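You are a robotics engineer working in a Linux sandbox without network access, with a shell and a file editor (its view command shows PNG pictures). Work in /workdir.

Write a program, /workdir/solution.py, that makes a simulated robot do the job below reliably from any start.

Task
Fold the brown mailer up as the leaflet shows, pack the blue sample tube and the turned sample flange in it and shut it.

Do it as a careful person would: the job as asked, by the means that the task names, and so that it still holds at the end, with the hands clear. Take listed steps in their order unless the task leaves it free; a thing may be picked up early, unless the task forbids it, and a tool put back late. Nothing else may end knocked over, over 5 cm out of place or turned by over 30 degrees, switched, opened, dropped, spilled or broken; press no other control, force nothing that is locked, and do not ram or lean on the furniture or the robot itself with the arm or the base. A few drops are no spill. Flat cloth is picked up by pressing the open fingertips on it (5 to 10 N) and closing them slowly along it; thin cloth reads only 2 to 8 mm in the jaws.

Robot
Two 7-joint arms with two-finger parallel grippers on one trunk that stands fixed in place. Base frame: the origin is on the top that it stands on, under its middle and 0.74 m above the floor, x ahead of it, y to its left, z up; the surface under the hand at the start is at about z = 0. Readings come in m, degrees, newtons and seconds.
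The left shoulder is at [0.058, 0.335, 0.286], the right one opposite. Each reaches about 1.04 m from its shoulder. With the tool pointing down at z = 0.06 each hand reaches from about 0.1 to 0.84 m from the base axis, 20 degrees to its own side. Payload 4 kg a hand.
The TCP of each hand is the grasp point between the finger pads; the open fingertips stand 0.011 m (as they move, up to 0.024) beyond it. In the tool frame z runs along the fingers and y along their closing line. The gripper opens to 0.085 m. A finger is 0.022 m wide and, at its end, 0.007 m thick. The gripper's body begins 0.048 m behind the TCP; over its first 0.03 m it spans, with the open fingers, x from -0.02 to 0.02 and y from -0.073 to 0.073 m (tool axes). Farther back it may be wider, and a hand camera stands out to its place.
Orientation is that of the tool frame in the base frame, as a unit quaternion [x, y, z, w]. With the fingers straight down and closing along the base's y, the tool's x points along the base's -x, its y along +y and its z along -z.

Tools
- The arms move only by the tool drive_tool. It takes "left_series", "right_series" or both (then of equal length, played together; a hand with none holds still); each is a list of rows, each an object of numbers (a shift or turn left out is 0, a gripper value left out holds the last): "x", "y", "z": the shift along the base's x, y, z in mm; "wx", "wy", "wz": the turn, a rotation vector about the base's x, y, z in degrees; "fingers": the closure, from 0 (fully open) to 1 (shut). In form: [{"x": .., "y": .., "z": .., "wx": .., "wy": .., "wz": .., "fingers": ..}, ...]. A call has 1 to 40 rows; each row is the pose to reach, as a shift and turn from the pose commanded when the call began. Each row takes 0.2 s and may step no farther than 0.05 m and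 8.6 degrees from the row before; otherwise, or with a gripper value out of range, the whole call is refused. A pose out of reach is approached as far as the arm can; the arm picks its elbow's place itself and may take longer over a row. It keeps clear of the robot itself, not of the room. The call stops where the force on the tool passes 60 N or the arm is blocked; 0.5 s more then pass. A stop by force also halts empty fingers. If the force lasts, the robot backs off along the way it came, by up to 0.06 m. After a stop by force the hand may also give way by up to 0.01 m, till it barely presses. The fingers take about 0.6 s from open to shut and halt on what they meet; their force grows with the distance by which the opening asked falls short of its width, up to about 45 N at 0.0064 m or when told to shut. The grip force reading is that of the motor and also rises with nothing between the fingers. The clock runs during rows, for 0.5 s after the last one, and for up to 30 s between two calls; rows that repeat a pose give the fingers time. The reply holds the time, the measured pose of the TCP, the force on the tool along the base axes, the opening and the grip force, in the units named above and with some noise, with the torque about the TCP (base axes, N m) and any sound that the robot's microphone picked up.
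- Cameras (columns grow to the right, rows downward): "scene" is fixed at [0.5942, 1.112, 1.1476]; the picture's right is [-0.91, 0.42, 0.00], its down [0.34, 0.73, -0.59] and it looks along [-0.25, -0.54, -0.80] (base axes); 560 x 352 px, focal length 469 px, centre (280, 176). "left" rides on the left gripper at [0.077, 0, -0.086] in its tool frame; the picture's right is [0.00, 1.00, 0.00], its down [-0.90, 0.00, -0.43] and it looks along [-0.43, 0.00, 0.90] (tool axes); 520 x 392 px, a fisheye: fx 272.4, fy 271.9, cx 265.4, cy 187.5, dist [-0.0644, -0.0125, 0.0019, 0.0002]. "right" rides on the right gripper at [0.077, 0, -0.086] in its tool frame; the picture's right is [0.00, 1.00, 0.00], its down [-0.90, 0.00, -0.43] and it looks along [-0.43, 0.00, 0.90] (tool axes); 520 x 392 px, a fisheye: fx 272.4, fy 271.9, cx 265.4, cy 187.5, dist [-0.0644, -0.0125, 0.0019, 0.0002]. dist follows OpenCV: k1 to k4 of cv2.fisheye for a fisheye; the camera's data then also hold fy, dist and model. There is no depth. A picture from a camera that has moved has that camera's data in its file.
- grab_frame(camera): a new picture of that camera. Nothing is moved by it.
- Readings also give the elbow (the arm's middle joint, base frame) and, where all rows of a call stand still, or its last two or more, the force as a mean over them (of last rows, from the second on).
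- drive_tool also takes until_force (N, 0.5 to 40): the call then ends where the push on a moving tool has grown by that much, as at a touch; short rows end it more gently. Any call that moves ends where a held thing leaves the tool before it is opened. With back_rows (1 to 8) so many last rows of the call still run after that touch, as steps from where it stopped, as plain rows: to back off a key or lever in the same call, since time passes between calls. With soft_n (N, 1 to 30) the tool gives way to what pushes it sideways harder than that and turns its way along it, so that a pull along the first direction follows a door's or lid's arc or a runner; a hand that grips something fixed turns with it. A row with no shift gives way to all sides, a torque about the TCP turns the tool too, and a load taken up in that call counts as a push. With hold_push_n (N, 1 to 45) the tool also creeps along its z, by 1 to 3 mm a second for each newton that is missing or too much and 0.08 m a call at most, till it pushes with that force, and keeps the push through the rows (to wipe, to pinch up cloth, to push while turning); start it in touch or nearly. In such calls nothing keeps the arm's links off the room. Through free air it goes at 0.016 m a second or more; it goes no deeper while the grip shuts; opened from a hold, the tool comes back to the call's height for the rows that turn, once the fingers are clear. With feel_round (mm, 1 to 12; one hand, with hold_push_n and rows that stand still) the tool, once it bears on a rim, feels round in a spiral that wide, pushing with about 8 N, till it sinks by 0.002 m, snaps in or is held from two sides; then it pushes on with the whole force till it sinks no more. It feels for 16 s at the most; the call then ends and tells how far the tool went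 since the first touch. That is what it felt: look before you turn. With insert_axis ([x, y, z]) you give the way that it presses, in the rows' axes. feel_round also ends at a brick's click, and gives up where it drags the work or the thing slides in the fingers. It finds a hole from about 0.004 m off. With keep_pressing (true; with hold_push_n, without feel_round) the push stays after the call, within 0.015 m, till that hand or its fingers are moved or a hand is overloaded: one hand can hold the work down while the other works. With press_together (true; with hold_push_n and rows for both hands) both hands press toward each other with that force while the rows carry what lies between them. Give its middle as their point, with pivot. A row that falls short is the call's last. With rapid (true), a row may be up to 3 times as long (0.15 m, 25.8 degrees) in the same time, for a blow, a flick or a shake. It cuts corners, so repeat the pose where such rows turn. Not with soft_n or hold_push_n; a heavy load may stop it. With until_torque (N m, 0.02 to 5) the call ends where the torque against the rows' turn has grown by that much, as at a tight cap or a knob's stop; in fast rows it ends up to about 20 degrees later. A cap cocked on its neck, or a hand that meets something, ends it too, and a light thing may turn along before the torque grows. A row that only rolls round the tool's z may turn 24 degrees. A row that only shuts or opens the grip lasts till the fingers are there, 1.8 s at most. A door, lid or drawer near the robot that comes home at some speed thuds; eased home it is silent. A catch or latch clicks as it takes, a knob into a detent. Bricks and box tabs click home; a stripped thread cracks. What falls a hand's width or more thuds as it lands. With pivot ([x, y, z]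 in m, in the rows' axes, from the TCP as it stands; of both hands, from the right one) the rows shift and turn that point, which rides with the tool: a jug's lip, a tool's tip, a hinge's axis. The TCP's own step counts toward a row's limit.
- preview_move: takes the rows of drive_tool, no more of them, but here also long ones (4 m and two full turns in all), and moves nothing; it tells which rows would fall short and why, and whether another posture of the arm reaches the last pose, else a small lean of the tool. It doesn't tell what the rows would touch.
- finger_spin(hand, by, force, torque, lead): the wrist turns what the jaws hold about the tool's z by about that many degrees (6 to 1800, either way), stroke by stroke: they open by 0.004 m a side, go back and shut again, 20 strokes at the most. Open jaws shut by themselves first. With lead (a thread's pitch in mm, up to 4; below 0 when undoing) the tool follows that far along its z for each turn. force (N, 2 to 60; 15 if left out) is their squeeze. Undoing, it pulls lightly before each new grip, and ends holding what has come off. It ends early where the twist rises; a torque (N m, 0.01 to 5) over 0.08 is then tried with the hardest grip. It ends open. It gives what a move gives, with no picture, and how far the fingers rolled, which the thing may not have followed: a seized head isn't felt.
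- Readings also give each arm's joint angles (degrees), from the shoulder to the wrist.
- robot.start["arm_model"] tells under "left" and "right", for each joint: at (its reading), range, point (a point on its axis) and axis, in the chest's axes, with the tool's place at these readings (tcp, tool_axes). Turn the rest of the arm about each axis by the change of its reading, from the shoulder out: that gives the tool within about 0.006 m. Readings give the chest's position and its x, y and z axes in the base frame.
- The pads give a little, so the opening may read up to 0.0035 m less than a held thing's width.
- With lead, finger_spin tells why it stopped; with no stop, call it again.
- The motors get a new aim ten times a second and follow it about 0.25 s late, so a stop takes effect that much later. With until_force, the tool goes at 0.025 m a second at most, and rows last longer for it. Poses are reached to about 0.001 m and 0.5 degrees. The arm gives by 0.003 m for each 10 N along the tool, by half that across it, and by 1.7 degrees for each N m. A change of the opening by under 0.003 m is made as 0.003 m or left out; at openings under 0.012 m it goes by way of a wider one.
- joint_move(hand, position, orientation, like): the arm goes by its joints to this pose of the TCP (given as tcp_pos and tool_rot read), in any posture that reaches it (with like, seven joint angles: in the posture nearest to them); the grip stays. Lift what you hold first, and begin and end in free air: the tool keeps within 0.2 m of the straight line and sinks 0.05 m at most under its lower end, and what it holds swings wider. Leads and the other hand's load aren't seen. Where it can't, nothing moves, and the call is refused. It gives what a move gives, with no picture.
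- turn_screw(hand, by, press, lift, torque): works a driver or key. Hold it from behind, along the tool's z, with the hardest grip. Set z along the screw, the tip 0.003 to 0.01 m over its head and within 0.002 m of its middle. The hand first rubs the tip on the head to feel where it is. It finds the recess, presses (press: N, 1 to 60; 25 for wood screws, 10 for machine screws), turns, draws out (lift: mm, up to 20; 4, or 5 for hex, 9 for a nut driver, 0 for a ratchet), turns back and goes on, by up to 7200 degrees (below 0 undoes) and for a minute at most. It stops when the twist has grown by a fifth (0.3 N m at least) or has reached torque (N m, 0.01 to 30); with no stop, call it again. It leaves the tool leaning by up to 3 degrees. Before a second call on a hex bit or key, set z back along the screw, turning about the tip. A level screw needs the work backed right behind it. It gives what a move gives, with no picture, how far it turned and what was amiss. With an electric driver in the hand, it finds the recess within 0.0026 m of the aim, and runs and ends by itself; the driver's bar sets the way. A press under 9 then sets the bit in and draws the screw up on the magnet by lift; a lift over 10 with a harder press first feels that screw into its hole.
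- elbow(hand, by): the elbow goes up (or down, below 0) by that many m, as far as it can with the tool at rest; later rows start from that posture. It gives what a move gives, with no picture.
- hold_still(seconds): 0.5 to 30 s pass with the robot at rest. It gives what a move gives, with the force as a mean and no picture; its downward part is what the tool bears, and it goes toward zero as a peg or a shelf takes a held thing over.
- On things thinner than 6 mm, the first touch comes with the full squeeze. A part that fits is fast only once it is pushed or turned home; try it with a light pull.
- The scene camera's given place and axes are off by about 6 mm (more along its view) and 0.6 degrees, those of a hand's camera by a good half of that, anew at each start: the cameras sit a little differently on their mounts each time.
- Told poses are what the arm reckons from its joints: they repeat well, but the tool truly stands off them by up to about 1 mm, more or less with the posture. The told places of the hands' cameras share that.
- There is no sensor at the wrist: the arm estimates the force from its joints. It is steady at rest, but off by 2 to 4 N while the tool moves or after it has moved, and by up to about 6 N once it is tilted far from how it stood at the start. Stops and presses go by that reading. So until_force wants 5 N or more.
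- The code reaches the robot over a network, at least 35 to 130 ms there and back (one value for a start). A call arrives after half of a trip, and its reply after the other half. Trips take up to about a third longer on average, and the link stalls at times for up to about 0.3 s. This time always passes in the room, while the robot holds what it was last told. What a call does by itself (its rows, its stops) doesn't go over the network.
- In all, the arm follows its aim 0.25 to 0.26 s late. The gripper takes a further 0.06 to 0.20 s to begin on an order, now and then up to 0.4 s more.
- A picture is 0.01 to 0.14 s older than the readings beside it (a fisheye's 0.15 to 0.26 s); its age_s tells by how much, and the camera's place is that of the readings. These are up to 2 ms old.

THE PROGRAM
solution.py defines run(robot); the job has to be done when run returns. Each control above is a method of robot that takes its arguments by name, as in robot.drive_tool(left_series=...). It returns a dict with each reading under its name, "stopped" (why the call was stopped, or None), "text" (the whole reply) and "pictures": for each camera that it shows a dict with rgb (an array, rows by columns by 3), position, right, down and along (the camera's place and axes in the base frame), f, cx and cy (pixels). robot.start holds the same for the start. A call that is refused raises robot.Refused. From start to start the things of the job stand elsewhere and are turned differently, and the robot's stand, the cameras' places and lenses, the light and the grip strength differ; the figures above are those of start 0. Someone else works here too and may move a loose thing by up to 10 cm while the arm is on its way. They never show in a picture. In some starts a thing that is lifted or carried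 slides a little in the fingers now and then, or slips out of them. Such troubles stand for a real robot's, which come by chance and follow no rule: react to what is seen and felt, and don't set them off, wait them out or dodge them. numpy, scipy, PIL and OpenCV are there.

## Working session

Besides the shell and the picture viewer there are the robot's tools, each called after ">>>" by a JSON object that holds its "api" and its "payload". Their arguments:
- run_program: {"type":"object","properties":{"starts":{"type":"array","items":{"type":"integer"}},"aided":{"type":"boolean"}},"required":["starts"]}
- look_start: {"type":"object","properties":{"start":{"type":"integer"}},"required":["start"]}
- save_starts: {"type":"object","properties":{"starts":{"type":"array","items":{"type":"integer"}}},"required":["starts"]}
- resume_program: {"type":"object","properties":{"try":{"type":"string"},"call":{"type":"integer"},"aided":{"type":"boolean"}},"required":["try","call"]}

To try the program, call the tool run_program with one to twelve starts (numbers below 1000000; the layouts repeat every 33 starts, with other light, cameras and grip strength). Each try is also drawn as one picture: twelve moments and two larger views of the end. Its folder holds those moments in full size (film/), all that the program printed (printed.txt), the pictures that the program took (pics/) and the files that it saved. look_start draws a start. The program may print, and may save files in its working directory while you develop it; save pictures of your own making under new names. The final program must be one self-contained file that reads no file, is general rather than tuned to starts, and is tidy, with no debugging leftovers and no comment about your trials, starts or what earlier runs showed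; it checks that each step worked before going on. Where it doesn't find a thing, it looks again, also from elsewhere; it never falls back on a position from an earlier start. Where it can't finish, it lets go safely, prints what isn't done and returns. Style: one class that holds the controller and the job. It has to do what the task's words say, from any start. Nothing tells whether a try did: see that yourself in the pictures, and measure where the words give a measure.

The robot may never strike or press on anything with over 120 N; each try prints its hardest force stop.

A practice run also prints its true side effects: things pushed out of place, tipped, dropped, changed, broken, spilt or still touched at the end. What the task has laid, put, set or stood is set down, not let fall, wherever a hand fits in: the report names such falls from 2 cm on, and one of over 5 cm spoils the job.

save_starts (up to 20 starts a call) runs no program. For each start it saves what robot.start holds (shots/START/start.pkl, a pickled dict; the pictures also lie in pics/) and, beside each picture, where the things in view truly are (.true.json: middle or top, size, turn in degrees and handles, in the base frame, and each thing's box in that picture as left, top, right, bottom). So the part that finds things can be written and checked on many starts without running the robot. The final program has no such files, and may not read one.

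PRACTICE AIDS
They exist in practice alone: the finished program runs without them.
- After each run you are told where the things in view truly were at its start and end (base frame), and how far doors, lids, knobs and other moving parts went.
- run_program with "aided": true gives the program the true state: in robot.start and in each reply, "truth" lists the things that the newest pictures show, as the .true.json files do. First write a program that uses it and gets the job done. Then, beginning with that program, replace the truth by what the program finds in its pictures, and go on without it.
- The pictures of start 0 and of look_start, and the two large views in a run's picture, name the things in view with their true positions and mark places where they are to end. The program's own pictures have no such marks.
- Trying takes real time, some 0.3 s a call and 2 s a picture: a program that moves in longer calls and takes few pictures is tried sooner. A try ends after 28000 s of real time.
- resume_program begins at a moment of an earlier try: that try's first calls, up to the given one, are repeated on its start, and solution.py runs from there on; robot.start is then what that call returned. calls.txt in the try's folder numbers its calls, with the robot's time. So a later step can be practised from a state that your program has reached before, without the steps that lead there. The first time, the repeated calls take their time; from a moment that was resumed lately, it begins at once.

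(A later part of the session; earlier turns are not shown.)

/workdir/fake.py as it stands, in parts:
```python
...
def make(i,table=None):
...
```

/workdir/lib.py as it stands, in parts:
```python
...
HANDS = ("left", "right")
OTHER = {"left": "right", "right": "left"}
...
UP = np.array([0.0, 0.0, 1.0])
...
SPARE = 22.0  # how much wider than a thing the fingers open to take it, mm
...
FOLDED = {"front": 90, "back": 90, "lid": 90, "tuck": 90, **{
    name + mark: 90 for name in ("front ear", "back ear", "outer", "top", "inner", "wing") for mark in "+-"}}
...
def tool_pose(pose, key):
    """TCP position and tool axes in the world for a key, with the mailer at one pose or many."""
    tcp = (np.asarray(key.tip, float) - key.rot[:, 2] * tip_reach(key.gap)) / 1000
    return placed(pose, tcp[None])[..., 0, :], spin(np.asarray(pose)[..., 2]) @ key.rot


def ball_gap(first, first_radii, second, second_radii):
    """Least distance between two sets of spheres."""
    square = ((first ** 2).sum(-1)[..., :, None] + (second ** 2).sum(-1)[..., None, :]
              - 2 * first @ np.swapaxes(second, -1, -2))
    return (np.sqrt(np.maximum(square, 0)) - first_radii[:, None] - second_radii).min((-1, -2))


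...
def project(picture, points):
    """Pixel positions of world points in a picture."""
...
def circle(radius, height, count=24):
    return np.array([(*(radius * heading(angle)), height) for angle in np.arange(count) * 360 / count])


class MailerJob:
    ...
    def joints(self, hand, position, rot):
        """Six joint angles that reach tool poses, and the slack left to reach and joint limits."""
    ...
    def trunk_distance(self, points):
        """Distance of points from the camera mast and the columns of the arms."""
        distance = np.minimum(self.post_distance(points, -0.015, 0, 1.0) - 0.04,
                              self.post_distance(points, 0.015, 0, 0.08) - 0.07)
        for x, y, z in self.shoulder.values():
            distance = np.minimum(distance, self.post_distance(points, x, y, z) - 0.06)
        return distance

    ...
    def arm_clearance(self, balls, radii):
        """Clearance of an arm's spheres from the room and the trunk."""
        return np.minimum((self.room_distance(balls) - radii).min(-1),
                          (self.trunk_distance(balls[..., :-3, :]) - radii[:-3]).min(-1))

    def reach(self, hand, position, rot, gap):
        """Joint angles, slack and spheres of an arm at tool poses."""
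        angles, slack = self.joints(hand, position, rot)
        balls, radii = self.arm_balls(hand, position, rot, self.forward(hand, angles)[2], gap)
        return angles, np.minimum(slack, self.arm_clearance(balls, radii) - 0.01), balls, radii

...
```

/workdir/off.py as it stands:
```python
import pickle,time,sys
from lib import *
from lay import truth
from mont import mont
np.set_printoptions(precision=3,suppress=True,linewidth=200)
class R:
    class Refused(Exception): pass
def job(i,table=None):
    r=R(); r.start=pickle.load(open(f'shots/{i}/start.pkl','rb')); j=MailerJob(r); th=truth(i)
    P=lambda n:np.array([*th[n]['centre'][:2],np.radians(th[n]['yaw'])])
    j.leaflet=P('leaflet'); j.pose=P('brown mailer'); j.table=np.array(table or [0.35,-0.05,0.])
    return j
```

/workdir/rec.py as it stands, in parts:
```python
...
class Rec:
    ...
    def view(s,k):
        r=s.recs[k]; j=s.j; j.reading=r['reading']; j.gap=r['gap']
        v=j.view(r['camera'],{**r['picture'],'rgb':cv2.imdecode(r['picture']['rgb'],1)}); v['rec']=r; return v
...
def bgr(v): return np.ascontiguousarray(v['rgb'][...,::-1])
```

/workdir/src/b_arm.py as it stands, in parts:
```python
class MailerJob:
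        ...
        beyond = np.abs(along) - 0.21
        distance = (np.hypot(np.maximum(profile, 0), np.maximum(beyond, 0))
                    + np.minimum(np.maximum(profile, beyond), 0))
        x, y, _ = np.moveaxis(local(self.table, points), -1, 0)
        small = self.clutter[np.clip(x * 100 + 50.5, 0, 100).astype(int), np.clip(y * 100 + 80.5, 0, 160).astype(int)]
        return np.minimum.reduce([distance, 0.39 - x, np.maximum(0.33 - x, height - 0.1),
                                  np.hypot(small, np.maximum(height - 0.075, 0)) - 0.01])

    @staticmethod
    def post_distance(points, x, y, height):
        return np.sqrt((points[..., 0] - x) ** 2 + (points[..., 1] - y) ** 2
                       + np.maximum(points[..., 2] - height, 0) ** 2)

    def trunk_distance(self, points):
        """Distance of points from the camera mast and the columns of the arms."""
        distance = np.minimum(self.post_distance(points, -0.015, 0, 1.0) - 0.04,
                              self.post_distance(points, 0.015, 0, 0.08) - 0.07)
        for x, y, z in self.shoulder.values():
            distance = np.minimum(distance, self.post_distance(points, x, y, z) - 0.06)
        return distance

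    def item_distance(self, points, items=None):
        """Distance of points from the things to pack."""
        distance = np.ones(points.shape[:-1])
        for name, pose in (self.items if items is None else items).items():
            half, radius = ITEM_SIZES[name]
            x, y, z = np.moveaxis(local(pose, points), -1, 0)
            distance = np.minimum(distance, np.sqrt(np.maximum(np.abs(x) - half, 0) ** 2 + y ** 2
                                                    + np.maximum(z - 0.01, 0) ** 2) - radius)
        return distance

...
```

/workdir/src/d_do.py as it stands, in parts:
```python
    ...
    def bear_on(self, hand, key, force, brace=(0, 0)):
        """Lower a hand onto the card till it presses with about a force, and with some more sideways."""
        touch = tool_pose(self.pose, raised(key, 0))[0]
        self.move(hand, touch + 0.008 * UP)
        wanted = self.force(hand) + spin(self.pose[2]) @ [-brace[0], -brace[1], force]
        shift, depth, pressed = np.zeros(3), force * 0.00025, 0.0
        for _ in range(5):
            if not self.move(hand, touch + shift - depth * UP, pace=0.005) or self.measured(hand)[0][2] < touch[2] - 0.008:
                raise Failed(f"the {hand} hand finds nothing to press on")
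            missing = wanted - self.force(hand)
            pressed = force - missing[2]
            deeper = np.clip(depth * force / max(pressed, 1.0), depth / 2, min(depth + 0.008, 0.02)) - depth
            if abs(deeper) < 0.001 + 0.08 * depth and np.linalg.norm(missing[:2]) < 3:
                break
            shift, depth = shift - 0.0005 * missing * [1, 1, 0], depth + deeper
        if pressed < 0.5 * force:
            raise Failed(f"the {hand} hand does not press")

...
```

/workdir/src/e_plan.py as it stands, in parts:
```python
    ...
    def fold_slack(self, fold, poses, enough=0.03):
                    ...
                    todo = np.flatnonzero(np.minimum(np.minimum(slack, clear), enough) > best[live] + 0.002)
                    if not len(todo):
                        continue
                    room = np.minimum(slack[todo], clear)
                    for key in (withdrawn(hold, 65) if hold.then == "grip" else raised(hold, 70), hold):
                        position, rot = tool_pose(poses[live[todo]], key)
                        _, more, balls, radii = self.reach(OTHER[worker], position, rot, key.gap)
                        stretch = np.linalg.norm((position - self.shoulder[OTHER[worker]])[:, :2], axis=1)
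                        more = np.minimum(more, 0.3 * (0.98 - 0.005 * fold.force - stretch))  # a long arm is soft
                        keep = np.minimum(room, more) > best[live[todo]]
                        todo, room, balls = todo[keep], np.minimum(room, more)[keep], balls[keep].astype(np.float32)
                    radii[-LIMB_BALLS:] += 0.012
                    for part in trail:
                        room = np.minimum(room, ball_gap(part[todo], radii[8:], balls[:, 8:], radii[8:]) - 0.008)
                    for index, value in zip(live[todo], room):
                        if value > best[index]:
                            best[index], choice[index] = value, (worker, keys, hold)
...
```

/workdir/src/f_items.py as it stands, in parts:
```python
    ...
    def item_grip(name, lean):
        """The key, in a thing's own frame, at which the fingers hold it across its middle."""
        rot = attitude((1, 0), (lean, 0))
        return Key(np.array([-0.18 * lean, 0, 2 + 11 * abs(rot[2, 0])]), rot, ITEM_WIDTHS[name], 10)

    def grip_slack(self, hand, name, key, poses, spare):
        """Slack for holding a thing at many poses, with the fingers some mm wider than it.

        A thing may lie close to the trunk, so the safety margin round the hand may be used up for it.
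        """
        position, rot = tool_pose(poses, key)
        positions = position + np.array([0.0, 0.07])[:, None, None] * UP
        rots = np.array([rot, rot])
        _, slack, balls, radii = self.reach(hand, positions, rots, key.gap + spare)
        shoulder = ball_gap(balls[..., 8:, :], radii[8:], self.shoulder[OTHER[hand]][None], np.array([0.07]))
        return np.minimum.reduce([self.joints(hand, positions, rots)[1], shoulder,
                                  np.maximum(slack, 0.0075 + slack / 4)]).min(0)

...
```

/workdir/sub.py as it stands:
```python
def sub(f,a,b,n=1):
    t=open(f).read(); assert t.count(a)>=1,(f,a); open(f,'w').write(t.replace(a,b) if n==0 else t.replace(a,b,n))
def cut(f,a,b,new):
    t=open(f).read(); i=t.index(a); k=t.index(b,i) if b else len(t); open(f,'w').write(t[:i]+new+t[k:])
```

View /tmp/a.png

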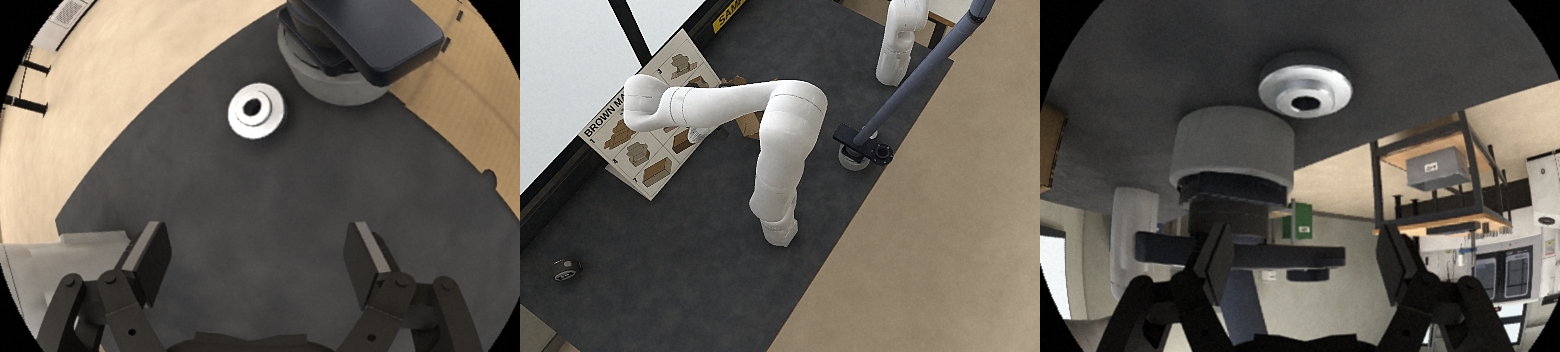

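```bash
cd /workdir && cat > ed2.py <<'E'
from sub import *
sub('src/f_items.py',"np.maximum(slack, 0.0075 + slack / 4)","np.maximum(slack, 0.008 + slack / 6)")
sub('src/e_plan.py',"0.3 * (0.98 - 0.005 * fold.force - stretch)","0.3 * (0.98 - 0.00018 * fold.force ** 2 - stretch)")
sub('src/d_do.py',"min(depth + 0.008, 0.02))","min(depth + 0.008, 0.023))")
E
cat sub.py; python ed2.py; export OMP_NUM_THREADS=1; python build.py >/dev/null; cat > t29.py <<'E'
from fake import *
for i in (13,17,18):
    j=make(i); name='flange'; j.shape=dict(FOLDED); j.pose=np.array([0.29,-0.145,-1.92]) if i!=18 else np.array([0.25,0.3,1.])
    turns=np.arange(0,360,10); starts=j.items[name]+np.outer(np.radians(turns),UP)
    out=[]
    for hand in HANDS:
        for lean in (0,8,-8,16,-16,25,-25,33,-33,42,-42,50,-50):
            key=j.item_grip(name,lean); position,rot=tool_pose(starts,key)
            positions=position+np.array([0.0,0.07])[:,None,None]*UP; rots=np.array([rot,rot])
            ang,slack,balls,radii=j.reach(hand,positions,rots,key.gap+SPARE)
            sh=ball_gap(balls[...,8:,:],radii[8:],j.shoulder[OTHER[hand]][None],np.array([0.07])).min(0)
            js=j.joints(hand,positions,rots)[1].min(0); cl=j.arm_clearance(balls,radii).min(0)
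            g=j.grip_slack(hand,name,key,starts,SPARE); k=np.argmax(g); w=(j.trunk_distance(balls[0,k,:-3])-radii[:-3]).argmin()
            out.append((hand,g[k],lean,turns[k],js[k],cl[k],sh[k],np.degrees(ang[0,k]).round(),w,balls[0,k,w].round(3)))
    print(i)
    for o in sorted(out,key=lambda o:-o[1])[:6]: print('%s g %.4f lean %d turn %d js %.3f cl %.3f sh %.3f'%o[:7],*o[7:])
E
python t29.py
```

```text
def sub(f,a,b,n=1):
    t=open(f).read(); assert t.count(a)>=1,(f,a); open(f,'w').write(t.replace(a,b) if n==0 else t.replace(a,b,n))
def cut(f,a,b,new):
    t=open(f).read(); i=t.index(a); k=t.index(b,i) if b else len(t); open(f,'w').write(t[:i]+new+t[k:])
13
left g 0.0040 lean -50 turn 120 js 0.050 cl -0.014 sh 0.030 [-77.  66.  72. -28.  85. 156.] 0 [ 0.031 -0.065  0.02 ]
left g 0.0040 lean 50 turn 300 js 0.116 cl -0.014 sh 0.030 [-77.  66.  72. -28.  85. -24.] 4 [ 0.031 -0.065  0.02 ]
left g 0.0040 lean -42 turn 120 js 0.054 cl -0.014 sh 0.026 [-79.  60.  79. -26.  77. 155.] 0 [ 0.031 -0.065  0.021]
left g 0.0040 lean 42 turn 300 js 0.151 cl -0.014 sh 0.026 [-79.  60.  79. -26.  77. -25.] 4 [ 0.031 -0.065  0.021]
left g 0.0039 lean -33 turn 120 js 0.062 cl -0.014 sh 0.022 [-82.  55.  87. -24.  66. 152.] 0 [ 0.031 -0.065  0.021]
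left g 0.0039 lean 33 turn 300 js 0.159 cl -0.014 sh 0.022 [-82.  55.  87. -24.  66. -28.] 4 [ 0.031 -0.065  0.021]
17
right g 0.0067 lean 42 turn 350 js 0.035 cl 0.002 sh 0.257 [ 82.  48. 137.  19.  37.  -3.] 0 [ 0.047 -0.258  0.021]
left g 0.0058 lean 50 turn 340 js 0.074 cl -0.003 sh 0.091 [ -77.   54.  118. -126.   45.   -8.] 0 [ 0.044 -0.264  0.02 ]
right g 0.0058 lean 50 turn 340 js 0.050 cl -0.003 sh 0.256 [ 73.  54. 133.  20.  43.  -3.] 0 [ 0.044 -0.264  0.02 ]
left g 0.0058 lean 42 turn 340 js 0.079 cl -0.003 sh 0.076 [ -80.   50.  115. -118.   33.  -20.] 0 [ 0.044 -0.264  0.021]
left g 0.0058 lean -42 turn 160 js 0.036 cl -0.003 sh 0.030 [ -80.   50.  115. -118.   33.  160.] 4 [ 0.044 -0.264  0.021]
left g 0.0057 lean 33 turn 340 js 0.038 cl -0.004 sh 0.058 [-84.  47. 109. -96.  21. -47.] 0 [ 0.044 -0.264  0.021]
18
right g 0.0064 lean -50 turn 200 js 0.066 cl 0.000 sh 0.008 [  80.   65.   76.   36.   80. -151.] 6 [0.008 0.089 0.045]
right g 0.0064 lean 50 turn 20 js 0.137 cl 0.000 sh 0.008 [80. 65. 76. 36. 80. 29.] 2 [0.008 0.089 0.045]
right g 0.0054 lean 42 turn 20 js 0.155 cl -0.001 sh 0.005 [82. 60. 81. 33. 72. 31.] 2 [0.004 0.087 0.05 ]
right g 0.0054 lean -42 turn 200 js 0.073 cl -0.001 sh 0.005 [  82.   60.   81.   33.   72. -149.] 6 [0.004 0.087 0.05 ]
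right g 0.0048 lean 33 turn 20 js 0.138 cl -0.009 sh 0.005 [86. 54. 87. 30. 63. 35.] 20 [0.086 0.011 0.531]
right g 0.0048 lean -33 turn 200 js 0.086 cl -0.009 sh 0.005 [  86.   54.   87.   30.   63. -145.] 20 [0.086 0.011 0.531]
```

```bash
cd /workdir && export OMP_NUM_THREADS=1; cat > t30.py <<'E'
from rec import *
r=Rec('runs/065_start13'); ims=[]
for k in (14,158):
    v=r.view(k); im=cv2.resize(bgr(v),None,fx=1.5,fy=1.5)
    for rad,z,c in ((0.05,0,(0,255,0)),(0.05,0.04,(0,255,255)),(0.07,0.08,(0,0,255))):
        p=project(v,circle(rad,z,48)+[0.0 if rad<0.06 else 0.015,0,0])*1.5
        cv2.polylines(im,[np.int32(p)],True,c,1,cv2.LINE_AA)
    ims.append(im)
cv2.imwrite('/tmp/a.png',np.hstack(ims))
E
python t30.py
```

```text
(no output)
```

View /tmp/a.png

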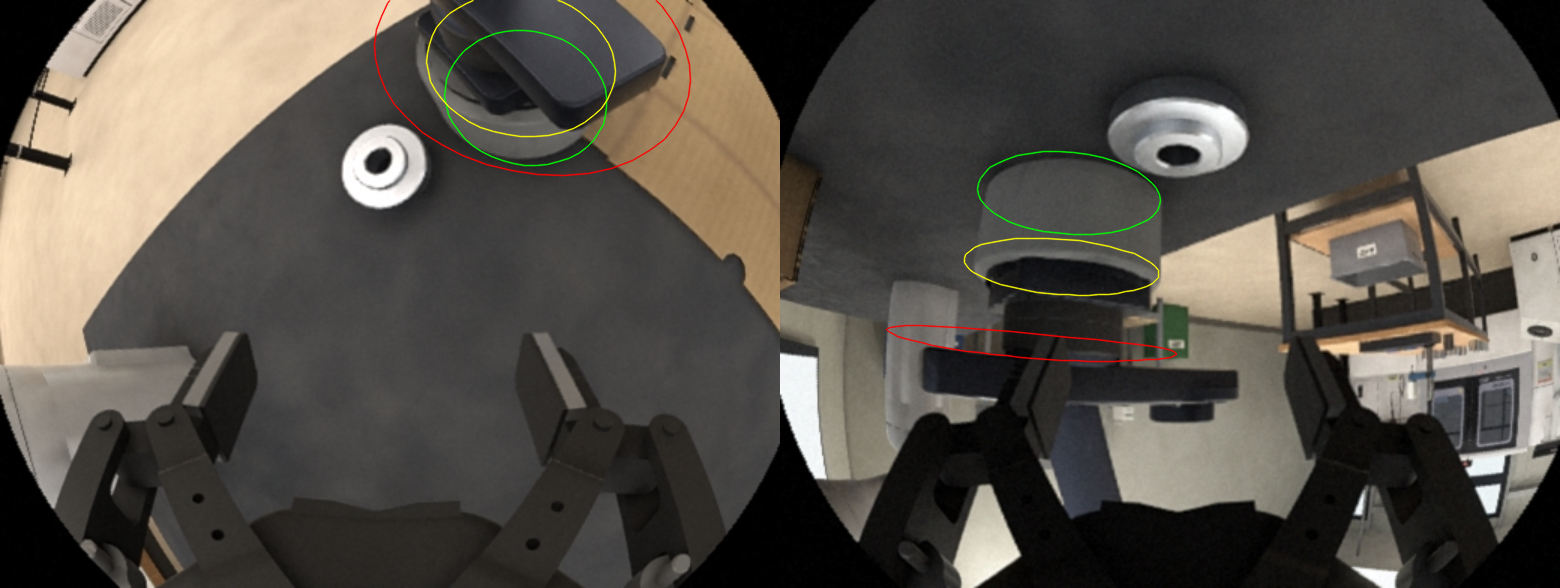

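```bash
cd /workdir && cat > ed3.py <<'E'
from sub import *
sub('src/f_items.py',"np.maximum(slack, 0.008 + slack / 6)","np.maximum(slack, 0.0075 + slack / 4)")
cut('src/b_arm.py',"        distance = np.minimum(self.post_distance(points, -0.015","    def item_distance",'''        posts = [(-0.015, 0, 1.0, 0.04), (0, 0, 0.06, 0.052), (0.04, 0, 0.08, 0.045)]
        posts += [(*shoulder, 0.06) for shoulder in self.shoulder.values()]
        x, y, z = np.moveaxis(points, -1, 0)
        return np.minimum.reduce([np.sqrt((x - px) ** 2 + (y - py) ** 2 + np.maximum(z - top, 0) ** 2) - radius
                                  for px, py, top, radius in posts])

''')
cut('src/b_arm.py',"    @staticmethod\n    def post_distance","    def trunk_distance","")
sub('src/b_arm.py','from the camera mast and the columns','from the camera mast, its foot and bracket, and the columns')
E
python ed3.py; grep -n post_distance src/*.py; export OMP_NUM_THREADS=1; python build.py >/dev/null; python t29.py
(for i in 13 10 31 18 25 0 5 6 8 9 12 14 19 22 27 30 32; do python fake.py $i > /tmp/f$i.txt 2>&1; done) > /dev/null 2>&1 &
python build.py dev.py xr.py xw.py; time python sim.py 13 2>&1 | tail -5
```

```text
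13
left g 0.0073 lean -50 turn 120 js 0.050 cl 0.009 sh 0.030 [-77.  66.  72. -28.  85. 156.] 0 [ 0.031 -0.065  0.02 ]
left g 0.0073 lean 50 turn 300 js 0.116 cl 0.009 sh 0.030 [-77.  66.  72. -28.  85. -24.] 4 [ 0.031 -0.065  0.02 ]
left g 0.0072 lean -42 turn 120 js 0.054 cl 0.009 sh 0.026 [-79.  60.  79. -26.  77. 155.] 0 [ 0.031 -0.065  0.021]
left g 0.0072 lean 42 turn 300 js 0.151 cl 0.009 sh 0.026 [-79.  60.  79. -26.  77. -25.] 4 [ 0.031 -0.065  0.021]
left g 0.0069 lean -33 turn 120 js 0.062 cl 0.008 sh 0.022 [-82.  55.  87. -24.  66. 152.] 2 [ 0.054 -0.07   0.054]
left g 0.0069 lean 33 turn 300 js 0.159 cl 0.008 sh 0.022 [-82.  55.  87. -24.  66. -28.] 6 [ 0.054 -0.07   0.054]
17
right g 0.0056 lean 50 turn 350 js 0.063 cl 0.002 sh 0.230 [ 80.  54. 131.  17.  45.  -2.] 0 [ 0.047 -0.258  0.02 ]
right g 0.0056 lean 42 turn 350 js 0.035 cl 0.002 sh 0.257 [ 82.  48. 137.  19.  37.  -3.] 0 [ 0.047 -0.258  0.021]
left g 0.0042 lean 50 turn 340 js 0.074 cl -0.003 sh 0.091 [ -77.   54.  118. -126.   45.   -8.] 0 [ 0.044 -0.264  0.02 ]
left g 0.0042 lean 42 turn 340 js 0.079 cl -0.003 sh 0.076 [ -80.   50.  115. -118.   33.  -20.] 0 [ 0.044 -0.264  0.021]
left g 0.0042 lean -42 turn 160 js 0.036 cl -0.003 sh 0.030 [ -80.   50.  115. -118.   33.  160.] 4 [ 0.044 -0.264  0.021]
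left g 0.0041 lean 33 turn 340 js 0.038 cl -0.004 sh 0.058 [-84.  47. 109. -96.  21. -47.] 0 [ 0.044 -0.264  0.021]
18
right g 0.0076 lean 50 turn 20 js 0.137 cl 0.017 sh 0.008 [80. 65. 76. 36. 80. 29.] 13 [0.161 0.243 0.222]
right g 0.0076 lean -50 turn 200 js 0.066 cl 0.017 sh 0.008 [  80.   65.   76.   36.   80. -151.] 13 [0.161 0.243 0.222]
right g 0.0069 lean -42 turn 190 js 0.077 cl 0.007 sh 0.041 [  80.   57.   88.   39.   65. -148.] 6 [-0.001  0.078  0.05 ]
right g 0.0069 lean 42 turn 10 js 0.167 cl 0.007 sh 0.041 [80. 57. 88. 39. 65. 32.] 2 [-0.001  0.078  0.05 ]
right g 0.0052 lean 33 turn 10 js 0.147 cl 0.001 sh 0.035 [84. 52. 93. 35. 57. 37.] 20 [0.096 0.001 0.543]
right g 0.0052 lean -33 turn 190 js 0.094 cl 0.001 sh 0.035 [  84.   52.   93.   35.   57. -143.] 20 [0.096 0.001 0.543]
t1155 wing+ err -1,0,0
t1199 wing- err 0,0,1
t1274 tuck flap err 0,0,0
t1406 lid err 0,0,0
RESULT 13 t1464 cpu157 rss 362 [] {} ['-25,-2,0', '25,28,0']
real	2m39.976s
user	2m36.470s
sys	0m1.742s
```

```bash
cd /workdir && cp -r src src_069 && tail -n1 /tmp/f13.txt /tmp/f10.txt
```

```text
==> /tmp/f13.txt <==
RESULT 13 OK t1087 cpu88 rss 257 jm 57 []

==> /tmp/f10.txt <==
RESULT 10 OK t1064 cpu55 rss 237 jm 67 []
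```

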